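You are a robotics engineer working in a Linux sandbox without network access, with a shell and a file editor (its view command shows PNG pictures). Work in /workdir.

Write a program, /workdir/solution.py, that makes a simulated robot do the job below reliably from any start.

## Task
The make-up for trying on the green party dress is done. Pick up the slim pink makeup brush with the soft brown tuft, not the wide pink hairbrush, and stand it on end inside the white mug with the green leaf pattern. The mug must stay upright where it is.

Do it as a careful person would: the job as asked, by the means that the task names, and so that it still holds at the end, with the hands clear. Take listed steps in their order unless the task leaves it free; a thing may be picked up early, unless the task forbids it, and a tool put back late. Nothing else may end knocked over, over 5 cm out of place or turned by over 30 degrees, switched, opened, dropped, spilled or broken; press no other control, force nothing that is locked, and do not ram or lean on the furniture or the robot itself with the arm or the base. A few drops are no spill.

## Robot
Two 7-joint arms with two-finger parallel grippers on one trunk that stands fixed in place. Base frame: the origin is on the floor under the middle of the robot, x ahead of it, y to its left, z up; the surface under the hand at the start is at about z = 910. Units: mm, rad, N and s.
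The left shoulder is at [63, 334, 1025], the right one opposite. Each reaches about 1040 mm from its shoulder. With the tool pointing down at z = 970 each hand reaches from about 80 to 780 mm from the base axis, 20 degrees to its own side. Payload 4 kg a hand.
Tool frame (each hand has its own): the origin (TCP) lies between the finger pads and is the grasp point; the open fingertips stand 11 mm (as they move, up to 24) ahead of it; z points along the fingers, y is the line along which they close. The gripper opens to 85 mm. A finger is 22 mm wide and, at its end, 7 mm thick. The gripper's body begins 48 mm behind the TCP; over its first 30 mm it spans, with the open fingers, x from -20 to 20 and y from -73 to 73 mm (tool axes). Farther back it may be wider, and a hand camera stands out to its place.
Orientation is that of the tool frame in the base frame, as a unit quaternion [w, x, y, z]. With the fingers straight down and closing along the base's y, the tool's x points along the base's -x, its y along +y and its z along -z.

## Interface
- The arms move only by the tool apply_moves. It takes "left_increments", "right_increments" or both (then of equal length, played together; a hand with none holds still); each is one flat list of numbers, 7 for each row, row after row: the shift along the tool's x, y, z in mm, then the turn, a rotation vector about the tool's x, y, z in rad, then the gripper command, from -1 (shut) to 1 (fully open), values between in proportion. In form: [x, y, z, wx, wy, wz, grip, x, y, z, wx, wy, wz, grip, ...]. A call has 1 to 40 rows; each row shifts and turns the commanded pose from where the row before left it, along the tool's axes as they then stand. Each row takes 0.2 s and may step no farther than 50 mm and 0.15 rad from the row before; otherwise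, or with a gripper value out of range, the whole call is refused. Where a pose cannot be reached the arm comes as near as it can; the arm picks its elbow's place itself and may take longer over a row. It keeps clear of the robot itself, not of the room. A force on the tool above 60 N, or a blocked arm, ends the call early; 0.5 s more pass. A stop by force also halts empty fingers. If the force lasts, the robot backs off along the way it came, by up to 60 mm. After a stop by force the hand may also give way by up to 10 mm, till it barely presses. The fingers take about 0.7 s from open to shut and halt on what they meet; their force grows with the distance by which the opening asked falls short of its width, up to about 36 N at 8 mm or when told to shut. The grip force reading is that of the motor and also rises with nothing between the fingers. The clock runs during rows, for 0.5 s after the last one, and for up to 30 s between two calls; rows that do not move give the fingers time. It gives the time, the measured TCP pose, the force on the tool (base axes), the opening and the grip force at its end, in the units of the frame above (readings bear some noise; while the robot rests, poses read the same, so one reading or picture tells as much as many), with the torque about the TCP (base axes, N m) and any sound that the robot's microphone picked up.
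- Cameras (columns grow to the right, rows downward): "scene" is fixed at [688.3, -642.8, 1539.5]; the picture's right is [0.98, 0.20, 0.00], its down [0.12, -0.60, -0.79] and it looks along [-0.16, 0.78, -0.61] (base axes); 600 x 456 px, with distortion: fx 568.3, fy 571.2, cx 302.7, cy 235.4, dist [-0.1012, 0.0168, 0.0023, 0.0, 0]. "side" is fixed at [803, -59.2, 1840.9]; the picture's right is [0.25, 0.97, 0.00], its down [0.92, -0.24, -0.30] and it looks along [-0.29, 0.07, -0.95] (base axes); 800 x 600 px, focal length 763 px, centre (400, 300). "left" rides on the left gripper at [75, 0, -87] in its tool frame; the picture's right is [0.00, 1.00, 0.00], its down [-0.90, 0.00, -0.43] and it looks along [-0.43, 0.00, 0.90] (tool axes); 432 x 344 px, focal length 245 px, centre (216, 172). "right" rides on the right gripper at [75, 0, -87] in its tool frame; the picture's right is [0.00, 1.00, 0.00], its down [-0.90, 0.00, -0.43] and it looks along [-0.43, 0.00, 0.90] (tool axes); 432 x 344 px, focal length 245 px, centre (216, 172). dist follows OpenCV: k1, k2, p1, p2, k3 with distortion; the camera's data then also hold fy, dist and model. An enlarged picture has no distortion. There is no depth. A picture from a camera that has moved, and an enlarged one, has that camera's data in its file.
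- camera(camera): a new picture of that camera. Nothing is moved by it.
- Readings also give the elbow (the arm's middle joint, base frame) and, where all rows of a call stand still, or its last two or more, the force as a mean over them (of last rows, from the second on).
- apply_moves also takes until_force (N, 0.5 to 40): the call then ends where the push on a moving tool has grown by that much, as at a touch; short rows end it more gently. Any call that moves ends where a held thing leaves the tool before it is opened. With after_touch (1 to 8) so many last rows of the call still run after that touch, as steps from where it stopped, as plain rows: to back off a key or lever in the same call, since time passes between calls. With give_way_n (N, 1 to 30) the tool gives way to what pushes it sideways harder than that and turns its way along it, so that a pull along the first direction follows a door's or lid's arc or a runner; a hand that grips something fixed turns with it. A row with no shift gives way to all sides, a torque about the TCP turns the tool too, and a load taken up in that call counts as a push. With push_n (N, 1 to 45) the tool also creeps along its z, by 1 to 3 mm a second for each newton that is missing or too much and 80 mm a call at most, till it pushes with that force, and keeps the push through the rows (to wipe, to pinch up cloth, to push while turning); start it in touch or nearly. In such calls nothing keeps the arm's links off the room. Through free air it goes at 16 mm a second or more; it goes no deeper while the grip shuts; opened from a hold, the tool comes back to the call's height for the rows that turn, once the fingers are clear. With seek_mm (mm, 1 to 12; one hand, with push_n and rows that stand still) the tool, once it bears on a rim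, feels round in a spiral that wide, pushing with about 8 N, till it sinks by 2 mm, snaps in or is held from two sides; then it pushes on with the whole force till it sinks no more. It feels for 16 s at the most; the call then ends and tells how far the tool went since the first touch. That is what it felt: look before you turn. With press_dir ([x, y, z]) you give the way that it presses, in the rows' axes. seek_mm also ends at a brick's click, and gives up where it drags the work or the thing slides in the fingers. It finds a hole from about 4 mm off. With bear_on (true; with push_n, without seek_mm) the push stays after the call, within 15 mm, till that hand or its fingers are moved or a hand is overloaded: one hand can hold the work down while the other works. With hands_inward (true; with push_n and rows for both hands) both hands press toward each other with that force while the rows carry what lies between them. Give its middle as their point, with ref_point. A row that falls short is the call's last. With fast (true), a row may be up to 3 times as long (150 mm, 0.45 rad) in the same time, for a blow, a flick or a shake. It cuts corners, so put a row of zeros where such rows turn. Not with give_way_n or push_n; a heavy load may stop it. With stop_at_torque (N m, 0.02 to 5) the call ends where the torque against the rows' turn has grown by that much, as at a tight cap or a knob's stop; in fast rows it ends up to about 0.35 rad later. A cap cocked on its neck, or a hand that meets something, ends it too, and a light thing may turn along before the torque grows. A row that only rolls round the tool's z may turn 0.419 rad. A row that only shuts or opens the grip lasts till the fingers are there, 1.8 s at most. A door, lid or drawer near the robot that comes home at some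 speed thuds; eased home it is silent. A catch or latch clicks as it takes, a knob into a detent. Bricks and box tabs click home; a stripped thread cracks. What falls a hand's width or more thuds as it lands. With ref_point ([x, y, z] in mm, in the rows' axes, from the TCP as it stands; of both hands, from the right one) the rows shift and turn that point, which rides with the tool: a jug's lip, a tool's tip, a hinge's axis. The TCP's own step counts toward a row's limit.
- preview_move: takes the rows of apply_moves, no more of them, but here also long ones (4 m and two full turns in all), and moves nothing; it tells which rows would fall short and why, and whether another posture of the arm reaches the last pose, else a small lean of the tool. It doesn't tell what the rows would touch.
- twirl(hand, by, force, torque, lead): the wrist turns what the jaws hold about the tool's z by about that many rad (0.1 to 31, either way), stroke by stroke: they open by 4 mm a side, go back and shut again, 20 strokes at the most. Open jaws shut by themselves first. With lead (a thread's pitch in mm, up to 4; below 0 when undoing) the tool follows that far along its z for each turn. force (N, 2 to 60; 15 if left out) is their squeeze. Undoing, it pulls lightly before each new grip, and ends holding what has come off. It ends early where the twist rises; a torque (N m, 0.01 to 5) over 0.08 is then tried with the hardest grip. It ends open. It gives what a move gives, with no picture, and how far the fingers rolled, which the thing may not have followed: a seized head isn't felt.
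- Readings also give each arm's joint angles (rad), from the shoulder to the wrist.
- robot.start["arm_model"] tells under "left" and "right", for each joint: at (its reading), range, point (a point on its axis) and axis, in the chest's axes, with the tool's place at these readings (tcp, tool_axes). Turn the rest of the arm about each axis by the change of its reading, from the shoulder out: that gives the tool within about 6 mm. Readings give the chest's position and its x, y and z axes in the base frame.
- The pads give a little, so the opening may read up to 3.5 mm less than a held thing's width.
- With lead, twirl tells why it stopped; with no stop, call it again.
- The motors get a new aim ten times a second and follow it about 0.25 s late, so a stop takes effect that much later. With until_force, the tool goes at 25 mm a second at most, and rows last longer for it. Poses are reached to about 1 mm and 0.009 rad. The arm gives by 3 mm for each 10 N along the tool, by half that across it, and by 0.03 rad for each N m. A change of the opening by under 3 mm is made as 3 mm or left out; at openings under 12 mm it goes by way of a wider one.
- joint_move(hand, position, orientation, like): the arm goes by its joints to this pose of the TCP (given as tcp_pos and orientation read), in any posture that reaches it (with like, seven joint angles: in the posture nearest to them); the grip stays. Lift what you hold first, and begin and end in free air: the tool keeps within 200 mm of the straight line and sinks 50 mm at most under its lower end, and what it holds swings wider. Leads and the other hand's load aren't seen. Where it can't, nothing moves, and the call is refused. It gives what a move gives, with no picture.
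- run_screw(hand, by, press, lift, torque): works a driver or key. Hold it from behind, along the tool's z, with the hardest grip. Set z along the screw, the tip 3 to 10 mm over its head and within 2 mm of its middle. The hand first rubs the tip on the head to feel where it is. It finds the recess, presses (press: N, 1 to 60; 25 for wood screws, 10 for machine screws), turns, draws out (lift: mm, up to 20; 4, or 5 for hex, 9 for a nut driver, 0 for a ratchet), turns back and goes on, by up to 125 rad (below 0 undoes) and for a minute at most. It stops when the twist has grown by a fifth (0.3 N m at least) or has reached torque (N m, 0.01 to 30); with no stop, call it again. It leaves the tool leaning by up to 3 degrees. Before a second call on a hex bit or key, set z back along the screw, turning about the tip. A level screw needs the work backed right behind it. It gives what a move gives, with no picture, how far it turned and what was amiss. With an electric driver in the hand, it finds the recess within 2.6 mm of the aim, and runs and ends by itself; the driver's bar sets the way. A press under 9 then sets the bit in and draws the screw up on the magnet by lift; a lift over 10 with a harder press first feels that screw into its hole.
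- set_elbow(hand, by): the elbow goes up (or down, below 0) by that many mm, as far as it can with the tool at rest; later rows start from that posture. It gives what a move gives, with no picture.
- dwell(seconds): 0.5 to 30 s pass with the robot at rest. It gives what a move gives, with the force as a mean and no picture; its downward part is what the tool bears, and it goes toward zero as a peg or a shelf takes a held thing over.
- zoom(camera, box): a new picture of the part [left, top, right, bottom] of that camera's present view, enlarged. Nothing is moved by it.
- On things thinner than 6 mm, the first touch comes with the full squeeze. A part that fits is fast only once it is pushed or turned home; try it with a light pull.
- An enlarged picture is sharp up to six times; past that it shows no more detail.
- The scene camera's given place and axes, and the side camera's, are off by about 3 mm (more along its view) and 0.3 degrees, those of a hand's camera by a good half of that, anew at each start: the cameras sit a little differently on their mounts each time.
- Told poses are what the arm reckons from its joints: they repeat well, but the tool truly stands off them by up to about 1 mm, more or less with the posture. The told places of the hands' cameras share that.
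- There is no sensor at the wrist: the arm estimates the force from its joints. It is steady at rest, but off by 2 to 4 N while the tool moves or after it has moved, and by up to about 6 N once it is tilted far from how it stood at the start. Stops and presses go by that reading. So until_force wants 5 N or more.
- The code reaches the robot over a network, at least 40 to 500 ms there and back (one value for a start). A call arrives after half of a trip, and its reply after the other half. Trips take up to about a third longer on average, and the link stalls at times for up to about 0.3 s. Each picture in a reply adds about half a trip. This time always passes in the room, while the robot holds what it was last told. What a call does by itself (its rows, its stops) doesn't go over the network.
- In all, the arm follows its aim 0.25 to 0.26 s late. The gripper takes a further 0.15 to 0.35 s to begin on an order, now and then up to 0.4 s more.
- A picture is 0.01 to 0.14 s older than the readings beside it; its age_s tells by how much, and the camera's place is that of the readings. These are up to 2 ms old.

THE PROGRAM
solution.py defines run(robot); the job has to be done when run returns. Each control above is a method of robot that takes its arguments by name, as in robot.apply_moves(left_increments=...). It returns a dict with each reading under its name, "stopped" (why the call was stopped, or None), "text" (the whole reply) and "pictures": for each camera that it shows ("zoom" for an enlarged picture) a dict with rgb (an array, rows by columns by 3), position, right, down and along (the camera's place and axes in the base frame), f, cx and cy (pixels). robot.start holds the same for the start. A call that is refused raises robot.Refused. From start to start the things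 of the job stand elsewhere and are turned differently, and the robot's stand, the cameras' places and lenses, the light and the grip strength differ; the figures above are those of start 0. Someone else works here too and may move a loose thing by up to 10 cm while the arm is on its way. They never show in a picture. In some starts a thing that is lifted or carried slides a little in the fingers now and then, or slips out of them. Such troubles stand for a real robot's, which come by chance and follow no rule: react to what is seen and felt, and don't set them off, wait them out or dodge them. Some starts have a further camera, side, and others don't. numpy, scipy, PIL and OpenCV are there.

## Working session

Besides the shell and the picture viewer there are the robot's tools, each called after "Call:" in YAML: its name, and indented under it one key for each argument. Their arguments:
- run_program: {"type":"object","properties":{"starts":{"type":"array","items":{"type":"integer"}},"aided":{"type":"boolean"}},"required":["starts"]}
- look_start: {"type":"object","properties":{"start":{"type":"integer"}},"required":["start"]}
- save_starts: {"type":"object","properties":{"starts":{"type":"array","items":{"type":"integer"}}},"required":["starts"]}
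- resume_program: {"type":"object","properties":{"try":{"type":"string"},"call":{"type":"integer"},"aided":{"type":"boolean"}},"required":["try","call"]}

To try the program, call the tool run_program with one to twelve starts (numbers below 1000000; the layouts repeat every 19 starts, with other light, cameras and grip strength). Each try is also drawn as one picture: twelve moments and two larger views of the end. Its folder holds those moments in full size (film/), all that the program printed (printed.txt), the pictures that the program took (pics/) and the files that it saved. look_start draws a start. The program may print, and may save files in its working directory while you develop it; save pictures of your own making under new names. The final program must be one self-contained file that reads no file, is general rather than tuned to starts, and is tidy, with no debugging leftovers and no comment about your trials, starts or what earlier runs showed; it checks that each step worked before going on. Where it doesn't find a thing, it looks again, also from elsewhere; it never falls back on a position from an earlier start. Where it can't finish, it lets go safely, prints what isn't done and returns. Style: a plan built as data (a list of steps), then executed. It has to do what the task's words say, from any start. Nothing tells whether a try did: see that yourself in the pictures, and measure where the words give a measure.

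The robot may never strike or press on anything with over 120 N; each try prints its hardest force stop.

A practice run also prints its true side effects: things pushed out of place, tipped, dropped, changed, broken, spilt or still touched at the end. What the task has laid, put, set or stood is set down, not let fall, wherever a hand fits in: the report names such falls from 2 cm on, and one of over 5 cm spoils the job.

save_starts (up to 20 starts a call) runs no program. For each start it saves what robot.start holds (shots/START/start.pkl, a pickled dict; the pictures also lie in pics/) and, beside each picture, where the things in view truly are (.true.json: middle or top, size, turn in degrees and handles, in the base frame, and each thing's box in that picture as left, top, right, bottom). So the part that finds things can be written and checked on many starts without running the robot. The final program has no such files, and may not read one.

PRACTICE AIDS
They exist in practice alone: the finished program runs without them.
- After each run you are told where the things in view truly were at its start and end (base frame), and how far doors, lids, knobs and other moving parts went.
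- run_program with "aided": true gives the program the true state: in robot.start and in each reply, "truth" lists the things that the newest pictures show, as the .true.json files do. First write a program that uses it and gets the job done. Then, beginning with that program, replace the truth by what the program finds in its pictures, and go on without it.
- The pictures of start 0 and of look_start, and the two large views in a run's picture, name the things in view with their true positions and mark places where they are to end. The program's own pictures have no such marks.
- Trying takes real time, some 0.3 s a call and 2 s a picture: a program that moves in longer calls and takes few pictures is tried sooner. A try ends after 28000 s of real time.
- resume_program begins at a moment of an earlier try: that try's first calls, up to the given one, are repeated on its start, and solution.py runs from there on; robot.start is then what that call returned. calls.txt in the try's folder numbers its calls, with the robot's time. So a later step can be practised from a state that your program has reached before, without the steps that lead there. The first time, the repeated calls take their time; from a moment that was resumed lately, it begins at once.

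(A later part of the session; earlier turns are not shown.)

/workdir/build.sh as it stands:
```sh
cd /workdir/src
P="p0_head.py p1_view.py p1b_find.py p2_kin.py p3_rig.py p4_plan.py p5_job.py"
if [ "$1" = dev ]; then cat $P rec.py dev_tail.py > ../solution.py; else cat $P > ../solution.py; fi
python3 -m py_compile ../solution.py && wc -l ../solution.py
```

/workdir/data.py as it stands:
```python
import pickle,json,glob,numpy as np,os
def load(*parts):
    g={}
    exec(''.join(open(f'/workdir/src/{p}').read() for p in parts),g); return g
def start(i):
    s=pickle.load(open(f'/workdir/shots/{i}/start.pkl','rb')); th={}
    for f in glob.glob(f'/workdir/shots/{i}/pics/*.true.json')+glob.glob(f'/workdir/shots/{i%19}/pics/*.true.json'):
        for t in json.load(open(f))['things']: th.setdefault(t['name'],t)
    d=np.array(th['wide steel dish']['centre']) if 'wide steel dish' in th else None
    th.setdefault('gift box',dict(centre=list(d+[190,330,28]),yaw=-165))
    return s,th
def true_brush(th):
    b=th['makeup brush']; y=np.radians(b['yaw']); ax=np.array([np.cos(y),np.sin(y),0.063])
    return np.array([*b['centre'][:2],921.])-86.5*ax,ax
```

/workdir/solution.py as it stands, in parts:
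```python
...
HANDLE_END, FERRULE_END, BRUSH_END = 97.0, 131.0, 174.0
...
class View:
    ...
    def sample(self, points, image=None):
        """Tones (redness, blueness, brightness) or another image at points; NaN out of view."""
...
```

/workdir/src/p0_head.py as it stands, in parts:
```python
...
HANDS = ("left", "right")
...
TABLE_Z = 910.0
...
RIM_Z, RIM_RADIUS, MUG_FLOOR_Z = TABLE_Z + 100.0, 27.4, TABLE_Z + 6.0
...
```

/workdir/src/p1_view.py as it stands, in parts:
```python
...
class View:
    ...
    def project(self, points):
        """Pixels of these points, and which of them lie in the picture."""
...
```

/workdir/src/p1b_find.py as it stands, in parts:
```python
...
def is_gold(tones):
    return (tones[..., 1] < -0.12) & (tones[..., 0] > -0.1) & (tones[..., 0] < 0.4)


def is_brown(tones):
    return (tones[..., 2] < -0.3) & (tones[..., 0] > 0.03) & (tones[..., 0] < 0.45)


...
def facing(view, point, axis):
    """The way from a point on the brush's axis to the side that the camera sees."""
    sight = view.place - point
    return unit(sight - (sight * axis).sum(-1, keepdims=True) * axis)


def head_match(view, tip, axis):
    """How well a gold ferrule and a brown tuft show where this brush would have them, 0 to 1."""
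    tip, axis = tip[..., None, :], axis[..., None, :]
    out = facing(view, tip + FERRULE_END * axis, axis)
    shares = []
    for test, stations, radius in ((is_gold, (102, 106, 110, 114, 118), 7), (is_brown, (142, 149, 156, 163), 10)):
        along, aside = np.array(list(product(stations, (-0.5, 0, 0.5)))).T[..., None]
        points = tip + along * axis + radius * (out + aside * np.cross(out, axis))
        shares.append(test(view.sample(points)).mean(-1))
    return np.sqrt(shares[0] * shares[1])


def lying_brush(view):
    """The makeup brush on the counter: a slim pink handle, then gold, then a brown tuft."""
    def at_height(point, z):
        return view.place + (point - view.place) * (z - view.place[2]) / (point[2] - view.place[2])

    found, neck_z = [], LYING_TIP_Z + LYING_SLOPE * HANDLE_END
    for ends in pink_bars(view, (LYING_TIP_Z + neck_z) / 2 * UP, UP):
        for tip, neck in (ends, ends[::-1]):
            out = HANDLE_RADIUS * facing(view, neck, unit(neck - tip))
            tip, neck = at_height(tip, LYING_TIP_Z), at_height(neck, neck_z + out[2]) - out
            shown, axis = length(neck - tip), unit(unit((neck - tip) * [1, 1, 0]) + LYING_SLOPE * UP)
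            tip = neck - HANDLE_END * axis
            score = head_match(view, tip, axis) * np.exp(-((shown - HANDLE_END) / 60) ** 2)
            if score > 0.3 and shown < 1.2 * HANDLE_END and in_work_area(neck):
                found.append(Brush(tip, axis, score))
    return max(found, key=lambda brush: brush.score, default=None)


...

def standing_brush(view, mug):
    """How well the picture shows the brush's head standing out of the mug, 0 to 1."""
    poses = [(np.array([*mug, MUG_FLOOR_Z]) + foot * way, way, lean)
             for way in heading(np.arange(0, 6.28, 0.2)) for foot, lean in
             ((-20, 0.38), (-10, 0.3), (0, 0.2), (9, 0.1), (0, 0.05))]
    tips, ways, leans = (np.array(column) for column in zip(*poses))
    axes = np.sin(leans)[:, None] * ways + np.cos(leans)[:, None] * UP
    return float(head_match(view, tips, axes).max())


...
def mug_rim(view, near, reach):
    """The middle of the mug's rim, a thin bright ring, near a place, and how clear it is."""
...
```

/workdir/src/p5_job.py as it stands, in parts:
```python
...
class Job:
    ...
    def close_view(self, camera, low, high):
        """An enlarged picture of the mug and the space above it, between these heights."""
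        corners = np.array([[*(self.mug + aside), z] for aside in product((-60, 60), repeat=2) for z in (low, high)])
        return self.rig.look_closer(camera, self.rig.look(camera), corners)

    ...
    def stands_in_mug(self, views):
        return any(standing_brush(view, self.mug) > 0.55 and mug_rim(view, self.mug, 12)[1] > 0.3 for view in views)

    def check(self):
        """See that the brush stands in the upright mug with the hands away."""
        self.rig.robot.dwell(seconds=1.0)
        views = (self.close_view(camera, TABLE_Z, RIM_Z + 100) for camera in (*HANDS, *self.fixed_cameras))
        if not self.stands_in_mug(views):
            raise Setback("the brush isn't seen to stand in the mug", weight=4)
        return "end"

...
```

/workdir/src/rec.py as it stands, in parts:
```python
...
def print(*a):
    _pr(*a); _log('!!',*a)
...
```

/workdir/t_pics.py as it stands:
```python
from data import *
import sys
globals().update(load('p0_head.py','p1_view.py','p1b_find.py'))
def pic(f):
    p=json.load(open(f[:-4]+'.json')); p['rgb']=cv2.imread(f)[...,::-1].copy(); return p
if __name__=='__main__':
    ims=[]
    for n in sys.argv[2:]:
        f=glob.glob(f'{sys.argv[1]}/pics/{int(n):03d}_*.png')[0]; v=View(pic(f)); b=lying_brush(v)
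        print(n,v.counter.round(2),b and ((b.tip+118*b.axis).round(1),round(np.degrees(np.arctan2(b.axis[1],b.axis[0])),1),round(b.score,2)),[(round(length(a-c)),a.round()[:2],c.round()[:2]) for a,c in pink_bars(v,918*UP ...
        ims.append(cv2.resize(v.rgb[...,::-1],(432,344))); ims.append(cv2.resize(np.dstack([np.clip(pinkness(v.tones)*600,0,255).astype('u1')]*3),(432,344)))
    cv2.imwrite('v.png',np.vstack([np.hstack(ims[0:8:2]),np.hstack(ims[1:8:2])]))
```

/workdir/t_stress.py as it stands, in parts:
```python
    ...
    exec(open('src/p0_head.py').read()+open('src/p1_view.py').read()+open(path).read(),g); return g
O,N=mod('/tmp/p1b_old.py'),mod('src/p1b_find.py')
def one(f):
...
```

View /workdir/v.png

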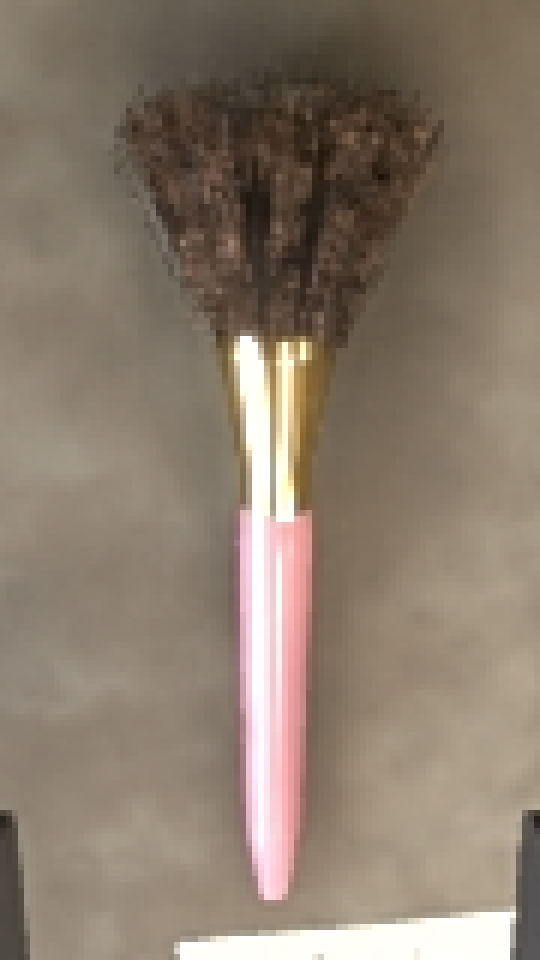

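```bash
cd /workdir && cp solution.py good_v2.py && cp src/p1b_find.py /tmp/p1b_old.py && python3 - <<'E'
p='src/p1b_find.py'; s=open(p).read()
old=s[s.index('def head_match'):s.index('def lying_brush')]
new='''def head_match(view, tip, axis):
    """How well a gold ferrule and a brown tuft show where this brush would have them, 0 to 1."""
    def patch(stations, radius, asides):
        along, aside = np.array(list(product(stations, asides))).T[..., None]
        tones = view.sample(tip + along * axis + radius * (out + aside * np.cross(out, axis)))
        return tones.reshape(tones.shape[:-2] + (len(stations), len(asides), 3))

    tip, axis = tip[..., None, :], axis[..., None, :]
    out = facing(view, tip + FERRULE_END * axis, axis)
    ferrule = patch((102, 106, 110, 114, 118), 7, (-1, -0.75, -0.5, 0, 0.5, 0.75, 1))
    glint = (ferrule[..., 2] > 0.25) & is_gold(ferrule).any(-1, keepdims=True)
    gold = (is_gold(ferrule) | glint)[..., 2:-2]
    brown = is_brown(patch((142, 149, 156, 163), 10, (-0.5, 0, 0.5)))
    return np.sqrt(gold.mean((-2, -1)) * brown.mean((-2, -1)))


'''
open(p,'w').write(s.replace(old,new))
E
python3 t_pics.py runs/016_start208 17 38 59 92; time python3 t_stress.py 2>&1 | grep -v -i -E 'warn|neg |nanstd|nanmean|var = '
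```

```text
17 [ 0.08 -0.13  4.92] (array([413.8,  86.7, 923. ]), np.float64(-108.7), np.float64(1.0)) [(93, array([422., 110.]), array([452., 199.]))]
38 [ 0.08 -0.13  4.9 ] (array([414.1,  87.8, 923. ]), np.float64(-108.7), np.float64(1.0)) [(93, array([422., 111.]), array([452., 199.]))]
59 [ 0.08 -0.13  4.91] (array([414.1,  87.2, 923. ]), np.float64(-108.6), np.float64(1.0)) [(92, array([422., 111.]), array([452., 199.]))]
92 [ 0.08 -0.13  4.95] (array([425.8,  86.6, 923. ]), np.float64(-104.9), np.float64(1.0)) [(92, array([432., 111.]), array([456., 200.]))]
bad ('over', 5.25, 1) [nan nan nan] runs/007_start1/017_camera.pkl
bad ('hand', 5.25, 1) [498. 146. -29.] runs/010_start15/005_camera.pkl
bad ('over', 5.25, 1) [nan nan nan] runs/010_start16/015_camera.pkl
bad ('over', 5.25, 1) [nan nan nan] runs/010_start16/016_camera.pkl
bad ('down', 5.25, 1) [nan  0.  0.] runs/011_start27/066_camera.pkl
bad ('down', 5.25, 1) [nan  0.  0.] runs/012_start21/020_camera.pkl
bad ('down', 5.25, 1) [nan  0.  0.] runs/012_start27/021_camera.pkl
bad ('down', 5.25, 1) [nan  0.  0.] runs/012_start27/057_camera.pkl
bad ('down', 5.25, 1) [nan  0.  0.] runs/012_start27/085_camera.pkl
bad ('over', 5.25, 1) [nan nan nan] runs/012_start50/049_camera.pkl
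bad ('over', 5.25, 1) [nan nan nan] runs/012_start50/050_camera.pkl
('close', 0, 0) 44 found 44 [ 0.2  0.9 -0.3] [1.8 1.4 0.4] max [2.9 3.1 1.3]
('close', 0, 1) 44 found 44 [ 0.2  0.9 -0.3] [1.8 1.4 0.4] max [2.9 3.1 1.3]
('close', 4.45, 0) 44 found 44 [ 0.2  0.9 -0.3] [1.8 1.4 0.4] max [2.9 3.4 1.3]
('close', 4.45, 1) 44 found 44 [ 0.2  0.9 -0.3] [1.8 1.4 0.4] max [2.9 3.4 1.3]
('close', 5.1, 0) 44 found 44 [ 0.2  0.8 -0.4] [1.8 1.3 0.4] max [2.9 3.  1.2]
('close', 5.1, 1) 44 found 44 [ 0.2  0.8 -0.4] [1.8 1.3 0.4] max [2.9 3.  1.2]
('close', 5.25, 0) 44 found 44 [ 0.2  0.3 -1.4] [1.9 1.7 2.2] max [2.9 5.1 6.1]
('close', 5.25, 1) 44 found 44 [ 0.2  0.3 -1.4] [1.9 1.7 2.2] max [2.9 5.1 6.1]
('down', 0, 0) 37 found 37 [1. 0. 0.] [0. 0. 0.] max [1. 0. 0.]
('down', 0, 1) 37 found 37 [1. 0. 0.] [0. 0. 0.] max [1. 0. 0.]
('down', 4.45, 0) 37 found 37 [1. 0. 0.] [0. 0. 0.] max [1. 0. 0.]
('down', 4.45, 1) 37 found 37 [1. 0. 0.] [0. 0. 0.] max [1. 0. 0.]
('down', 5.1, 0) 37 found 36 [1. 0. 0.] [0.1 0.  0. ] max [1. 0. 0.]
('down', 5.1, 1) 37 found 37 [1. 0. 0.] [0.1 0.  0. ] max [1. 0. 0.]
('down', 5.25, 0) 37 found 32 [1. 0. 0.] [0. 0. 0.] max [1. 0. 0.]
('down', 5.25, 1) 37 found 32 [1. 0. 0.] [0. 0. 0.] max [1. 0. 0.]
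('hand', 0, 0) 384 found 153 [-3.8  0.6 -0.4] [36.2  3.3  1.2] max [448.7  22.1   4.9]
('hand', 0, 1) 384 found 164 [-0.6  0.4 -0.3] [2.9 2.9 1.2] max [11.8 11.   4.9]
('hand', 4.45, 0) 384 found 153 [-3.9  0.6 -0.4] [36.1  3.3  1.2] max [448.3  22.1   4.4]
('hand', 4.45, 1) 384 found 165 [-0.7  0.4 -0.3] [2.9 2.9 1.2] max [11.  11.7  4.4]
('hand', 5.1, 0) 384 found 152 [-4.2  0.5 -0.3] [36.3  3.8  1.2] max [448.9  21.    5.4]
('hand', 5.1, 1) 384 found 165 [-1.2  0.3 -0.3] [3.5 3.4 1.3] max [14.  11.8  5.4]
('hand', 5.25, 0) 384 found 145 [-4.5  1.6 -0.4] [66.9 12.9  2.8] max [497.6 145.9  29.5]
('hand', 5.25, 1) 384 found 152 [ 1.4  1.3 -0.4] [40.5 12.4  2.8] max [497.6 145.9  29.5]
('over', 0, 0) 113 found 113 [-0.2  0.2 -0.3] [1.3 1.5 0.5] max [3.3 4.6 1.6]
('over', 0, 1) 113 found 113 [-0.2  0.2 -0.3] [1.3 1.5 0.5] max [3.3 4.6 1.6]
('over', 4.45, 0) 113 found 113 [-0.4  0.2 -0.3] [1.3 1.5 0.5] max [3.3 4.7 1.5]
('over', 4.45, 1) 113 found 113 [-0.4  0.2 -0.3] [1.3 1.5 0.5] max [3.3 4.7 1.5]
('over', 5.1, 0) 113 found 113 [-0.2  0.2 -0.3] [1.3 1.5 0.5] max [3.3 4.3 1.6]
('over', 5.1, 1) 113 found 113 [-0.2  0.2 -0.3] [1.3 1.5 0.5] max [3.3 4.3 1.6]
('over', 5.25, 0) 113 found 107 [-1.2  0.2 -0.3] [3.1 1.4 0.6] max [14.5  4.2  2.5]
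('over', 5.25, 1) 113 found 108 [-1.2  0.2 -0.3] [3.  1.4 0.6] max [14.5  4.2  2.5]
('scene', 0, 0) 88 found 82 [-2.   1.5  0. ] [3.8 2.5 0.5] max [13.5  6.7  1.4]
('scene', 0, 1) 88 found 82 [-2.   1.5  0. ] [3.8 2.5 0.5] max [13.5  6.7  1.4]
('scene', 4.45, 0) 88 found 82 [-2.   1.5 -0. ] [3.8 2.6 0.5] max [13.5  6.9  1.6]
('scene', 4.45, 1) 88 found 82 [-2.   1.5 -0. ] [3.8 2.6 0.5] max [13.5  6.9  1.6]
('scene', 5.1, 0) 88 found 81 [-2.7  1.6  0.1] [3.6 2.5 0.6] max [13.5  6.8  2.5]
('scene', 5.1, 1) 88 found 82 [-2.8  1.5  0.1] [3.7 2.5 0.6] max [13.5  6.8  2.5]
('scene', 5.25, 0) 88 found 81 [-3.6  1.5  0.1] [3.9 2.6 0.7] max [15.   6.7  3.9]
('scene', 5.25, 1) 88 found 82 [-3.7  1.5  0.1] [4.  2.6 0.7] max [15.   6.7  3.9]
('side', 0, 0) 74 found 73 [-2.7 -1.4 -0.3] [2.9 3.  0.4] max [9.2 7.7 1.5]
('side', 0, 1) 74 found 73 [-2.7 -1.4 -0.3] [2.9 3.  0.4] max [9.2 7.7 1.5]
('side', 4.45, 0) 74 found 73 [-2.7 -1.4 -0.3] [2.8 3.  0.4] max [9.2 7.7 1.7]
('side', 4.45, 1) 74 found 73 [-2.7 -1.4 -0.3] [2.8 3.  0.4] max [9.2 7.7 1.7]
('side', 5.1, 0) 74 found 73 [-2.7 -1.4 -0.3] [2.9 3.  0.4] max [10.   7.9  1.5]
('side', 5.1, 1) 74 found 73 [-2.7 -1.4 -0.3] [2.9 3.  0.4] max [10.   7.9  1.5]
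('side', 5.25, 0) 74 found 72 [-4.1 -1.4 -0.3] [3.7 3.  0.4] max [12.9  8.   1.5]
('side', 5.25, 1) 74 found 73 [-4.  -1.4 -0.3] [3.7 3.  0.4] max [12.9  8.   1.5]
real	0m45.167s
user	1m26.050s
sys	0m1.678s
```

```bash
cd /workdir && cat > t_stand.py <<'E'
from t_stress import *
def one(f):
    r=pickle.load(open(f,'rb')); (c,p),=r['pictures'].items(); T={t['name']:t for t in r['truth'] or []}
    if 'leaf mug' not in T or 'makeup brush' not in T: return None
    mug=np.array(T['leaf mug']['top'][:2]); b=T['makeup brush']
    rd=r['reading']
    inside=np.hypot(*(np.array(b['centre'][:2])-mug))<25 and 990<b['centre'][2]<1004
    if inside and min(rd['left_gripper_width'],rd['right_gripper_width'])<30: return None
    if not inside and b['centre'][2]>940: return None
    cnt=None
    if c=='zoom':
        k=int(os.path.basename(f)[:3]); q=pickle.load(open(f'{os.path.dirname(f)}/{k-1:03d}_camera.pkl','rb'))
        cnt=O['View'](q['pictures'][r['args']['camera']]).counter
    return inside,[g['standing_brush'](g['View'](p,cnt),mug) for g in (O,N)],f
if __name__=='__main__':
    with Pool(8) as P: o=[x for x in P.map(one,sorted(glob.glob('runs/*/*_camera.pkl')+glob.glob('runs/*/*_zoom.pkl')),20) if x]
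    for ins in (0,1):
        a=np.array([x[1] for x in o if x[0]==ins]); print(ins,len(a),np.percentile(a,[0,10,50,90,99,100],axis=0).T.round(2),(a>.55).sum(0))
    for x in o:
        if not x[0] and x[1][1]>.5: print(x)
E
python3 t_stand.py
```

```text
0 1141 [[0.   0.   0.   0.32 0.85 1.  ]
 [0.   0.   0.   0.33 0.85 1.  ]] [50 51]
1 102 [[0.   0.87 1.   1.   1.   1.  ]
 [0.   0.87 1.   1.   1.   1.  ]] [96 96]
(np.False_, [0.7071067811865476, 0.7071067811865476], 'runs/005_start10/032_camera.pkl')
(np.False_, [0.7637626158259734, 0.7637626158259734], 'runs/005_start10/033_zoom.pkl')
(np.False_, [0.521749194749951, 0.521749194749951], 'runs/005_start10/034_camera.pkl')
(np.False_, [0.9309493362512627, 0.9309493362512627], 'runs/005_start10/038_zoom.pkl')
(np.False_, [0.5773502691896257, 0.5773502691896257], 'runs/005_start10/041_zoom.pkl')
(np.False_, [0.9574271077563381, 0.9574271077563381], 'runs/005_start10/045_zoom.pkl')
(np.False_, [0.7071067811865476, 0.7071067811865476], 'runs/005_start10/048_zoom.pkl')
(np.False_, [0.8366600265340756, 0.8366600265340756], 'runs/005_start10/051_zoom.pkl')
(np.False_, [0.5163977794943222, 0.5163977794943222], 'runs/006_start29/004_camera.pkl')
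(np.False_, [1.0, 1.0], 'runs/008_start11/014_camera.pkl')
(np.False_, [1.0, 1.0], 'runs/008_start11/020_camera.pkl')
(np.False_, [1.0, 1.0], 'runs/008_start3/007_camera.pkl')
(np.False_, [0.6831300510639733, 0.6831300510639733], 'runs/008_start5/005_camera.pkl')
(np.False_, [0.6666666666666666, 0.6666666666666666], 'runs/008_start5/024_camera.pkl')
(np.False_, [0.7110243002567181, 0.7110243002567181], 'runs/008_start5/062_camera.pkl')
(np.False_, [0.6831300510639732, 0.6831300510639732], 'runs/008_start5/081_camera.pkl')
(np.False_, [0.6831300510639732, 0.6831300510639732], 'runs/008_start5/100_camera.pkl')
(np.False_, [0.7071067811865476, 0.7071067811865476], 'runs/008_start5/119_camera.pkl')
(np.False_, [0.6009252125773316, 0.6009252125773316], 'runs/008_start5/138_camera.pkl')
(np.False_, [0.6540472290116194, 0.6540472290116194], 'runs/008_start5/157_camera.pkl')
(np.False_, [0.7071067811865476, 0.7071067811865476], 'runs/008_start5/176_camera.pkl')
(np.False_, [0.6454972243679028, 0.6454972243679028], 'runs/008_start5/195_camera.pkl')
(np.False_, [0.5270462766947299, 0.5270462766947299], 'runs/008_start5/214_camera.pkl')
(np.False_, [0.8660254037844386, 0.8660254037844386], 'runs/008_start5/233_camera.pkl')
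(np.False_, [0.6831300510639733, 0.6831300510639733], 'runs/008_start5/252_camera.pkl')
(np.False_, [0.5577733510227171, 0.5577733510227171], 'runs/008_start5/271_camera.pkl')
(np.False_, [0.5773502691896257, 0.5773502691896257], 'runs/008_start5/290_camera.pkl')
(np.False_, [0.5527707983925666, 0.5527707983925666], 'runs/008_start5/309_camera.pkl')
(np.False_, [0.6454972243679028, 0.6454972243679028], 'runs/008_start5/328_camera.pkl')
(np.False_, [0.5374838498865699, 0.5374838498865699], 'runs/008_start5/347_camera.pkl')
(np.False_, [0.5773502691896257, 0.5773502691896257], 'runs/008_start5/366_camera.pkl')
(np.False_, [0.5374838498865699, 0.5374838498865699], 'runs/008_start5/385_camera.pkl')
(np.False_, [0.6009252125773316, 0.6009252125773316], 'runs/008_start5/404_camera.pkl')
(np.False_, [0.6009252125773316, 0.6009252125773316], 'runs/008_start5/423_camera.pkl')
(np.False_, [0.5773502691896257, 0.5773502691896257], 'runs/008_start5/442_camera.pkl')
(np.False_, [0.6831300510639732, 0.6831300510639732], 'runs/009_start10/030_camera.pkl')
(np.False_, [1.0, 1.0], 'runs/009_start10/100_camera.pkl')
(np.False_, [0.8563488385776752, 0.8563488385776752], 'runs/009_start10/113_camera.pkl')
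(np.False_, [0.7378647873726218, 0.7378647873726218], 'runs/009_start10/117_camera.pkl')
(np.False_, [0.7416198487095662, 0.7416198487095662], 'runs/009_start10/180_camera.pkl')
(np.False_, [0.9309493362512627, 0.9309493362512627], 'runs/009_start10/193_camera.pkl')
(np.False_, [0.8819171036881969, 0.8819171036881969], 'runs/009_start10/197_camera.pkl')
(np.False_, [0.5163977794943222, 0.5163977794943222], 'runs/009_start10/220_camera.pkl')
(np.False_, [0.7071067811865476, 0.7071067811865476], 'runs/009_start10/226_camera.pkl')
(np.False_, [0.6454972243679028, 0.6454972243679028], 'runs/009_start5/005_camera.pkl')
(np.False_, [0.6831300510639732, 0.6831300510639732], 'runs/009_start5/029_camera.pkl')
(np.False_, [0.5163977794943222, 0.5163977794943222], 'runs/009_start5/062_camera.pkl')
(np.False_, [0.5773502691896257, 0.5773502691896257], 'runs/009_start8/006_camera.pkl')
(np.False_, [0.7071067811865476, 0.7071067811865476], 'runs/009_start9/012_camera.pkl')
(np.False_, [0.6708203932499369, 0.6708203932499369], 'runs/009_start9/016_camera.pkl')
(np.False_, [0.8563488385776753, 0.8563488385776753], 'runs/010_start13/006_camera.pkl')
(np.False_, [0.5163977794943222, 0.5477225575051661], 'runs/010_start13/013_camera.pkl')
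(np.False_, [0.8944271909999159, 0.8944271909999159], 'runs/010_start13/028_camera.pkl')
(np.False_, [0.5916079783099616, 0.5916079783099616], 'runs/010_start14/005_camera.pkl')
(np.False_, [0.7888106377466155, 0.7888106377466155], 'runs/010_start14/006_camera.pkl')
(np.False_, [0.5163977794943222, 0.5163977794943222], 'runs/010_start19/013_camera.pkl')
(np.False_, [0.4714045207910317, 0.5163977794943222], 'runs/010_start19/042_camera.pkl')
(np.False_, [0.5163977794943222, 0.5163977794943222], 'runs/011_start21/047_camera.pkl')
(np.False_, [0.6236095644623235, 0.6236095644623235], 'runs/011_start27/045_camera.pkl')
(np.False_, [0.7071067811865476, 0.7071067811865476], 'runs/011_start37/014_camera.pkl')
(np.False_, [0.7071067811865476, 0.7071067811865476], 'runs/011_start37/017_camera.pkl')
(np.False_, [0.483045891539648, 0.5577733510227171], 'runs/012_start35/013_camera.pkl')
```

```bash
cd /workdir && cat > t_fp.py <<'E'
from t_stress import *
fs='008_start11/014 008_start3/007 008_start5/005 008_start5/233 009_start10/100 009_start10/193 009_start9/012 010_start13/006 010_start14/006 011_start37/014 011_start27/045 009_start8/006'.split()
ims=[]
for f in fs:
    r=pickle.load(open(f'runs/{f}_camera.pkl','rb')); (c,p),=r['pictures'].items(); T={t['name']:t for t in r['truth']}
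    v=N['View'](p); mug=np.array(T['leaf mug']['top'][:2]); px=v.project(np.array([[*mug,1040.]]))[0][0]
    im=np.pad(p['rgb'],((100,100),(100,100),(0,0))); x,y=np.clip(px,0,v.size).astype(int)+100
    ims.append(cv2.resize(im[y-90:y+90,x-90:x+90,::-1],(300,300))); print(f,c,round(N['mug_rim'](v,mug,12)[1],2))
cv2.imwrite('v.png',np.vstack([np.hstack(ims[k:k+4]) for k in (0,4,8)]))
E
python3 t_fp.py
```

```text
008_start11/014 right 0.99
008_start3/007 side 0.99
008_start5/005 right 0.97
008_start5/233 right 0.95
009_start10/100 right 0.92
009_start10/193 right 0.94
009_start9/012 right 0.84
010_start13/006 scene 0.14
010_start14/006 side 1.0
011_start37/014 right 0.62
011_start27/045 right 0.44
009_start8/006 side 1.0
```

View /workdir/v.png

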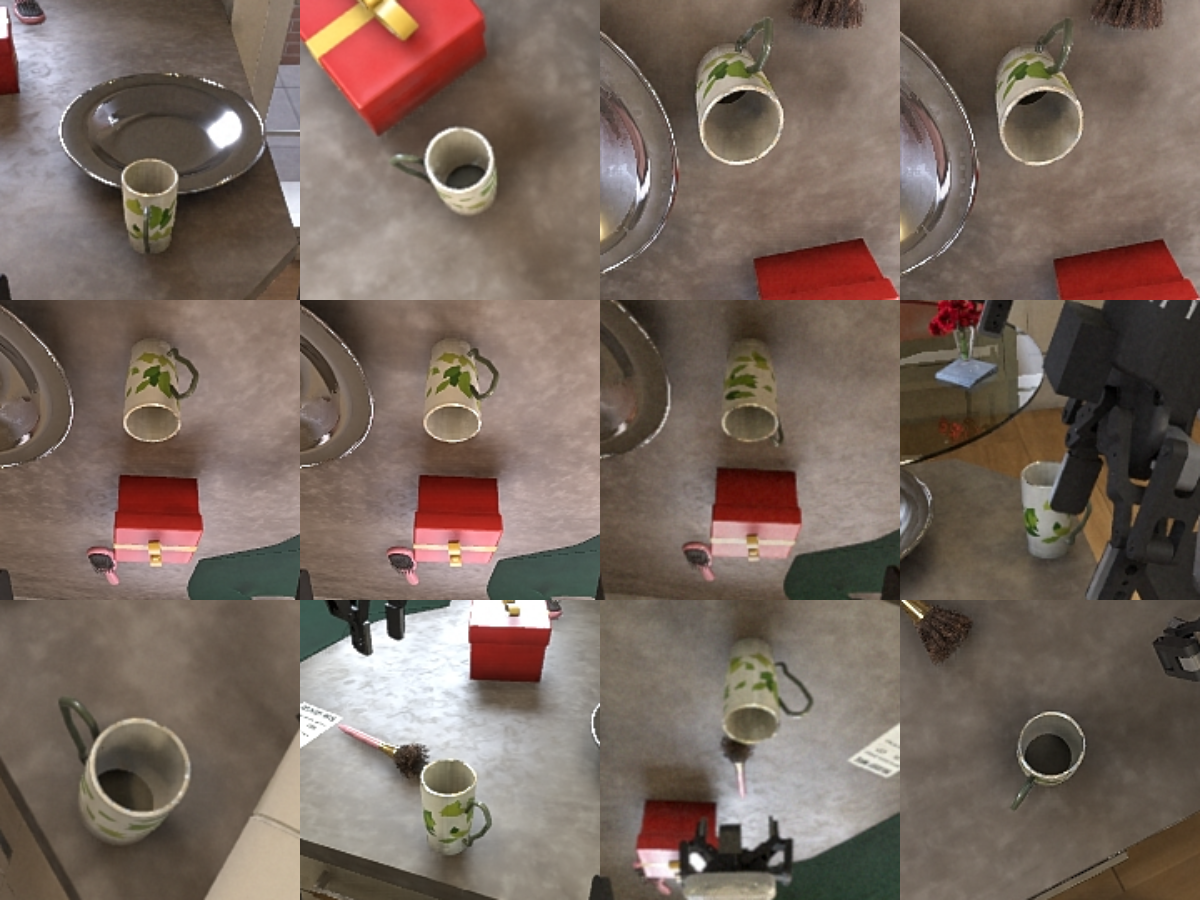

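```bash
cd /workdir && python3 - <<'E'
def edit(p,*pairs):
    s=open(p).read()
    for a,b in pairs:
        assert s.count(a)==1,a
        s=s.replace(a,b)
    open(p,'w').write(s)
edit('src/p1b_find.py',
('''def standing_brush(view, mug):
    """How well the picture shows the brush's head standing out of the mug, 0 to 1."""''',
'''def standing_brush(views, mug):
    """How well two of the pictures agree that the brush's head stands out of the mug, 0 to 1."""'''),
('''    return float(head_match(view, tips, axes).max())''',
'''    return float(np.sort([head_match(view, tips, axes) for view in views], axis=0)[-2].max())'''))
edit('src/p5_job.py',
('''        return any(standing_brush(view, self.mug) > 0.55 and mug_rim(view, self.mug, 12)[1] > 0.3 for view in views)''',
'''        return standing_brush(views, self.mug) > 0.55 and any(mug_rim(view, self.mug, 12)[1] > 0.3 for view in views)'''),
('''        views = (self.close_view(camera, TABLE_Z, RIM_Z + 100) for camera in (*HANDS, *self.fixed_cameras))''',
'''        views = [self.close_view(camera, TABLE_Z, RIM_Z + 100) for camera in (*HANDS, *self.fixed_cameras)]'''))
E
sh build.sh dev
```

```text
1348 ../solution.py
```

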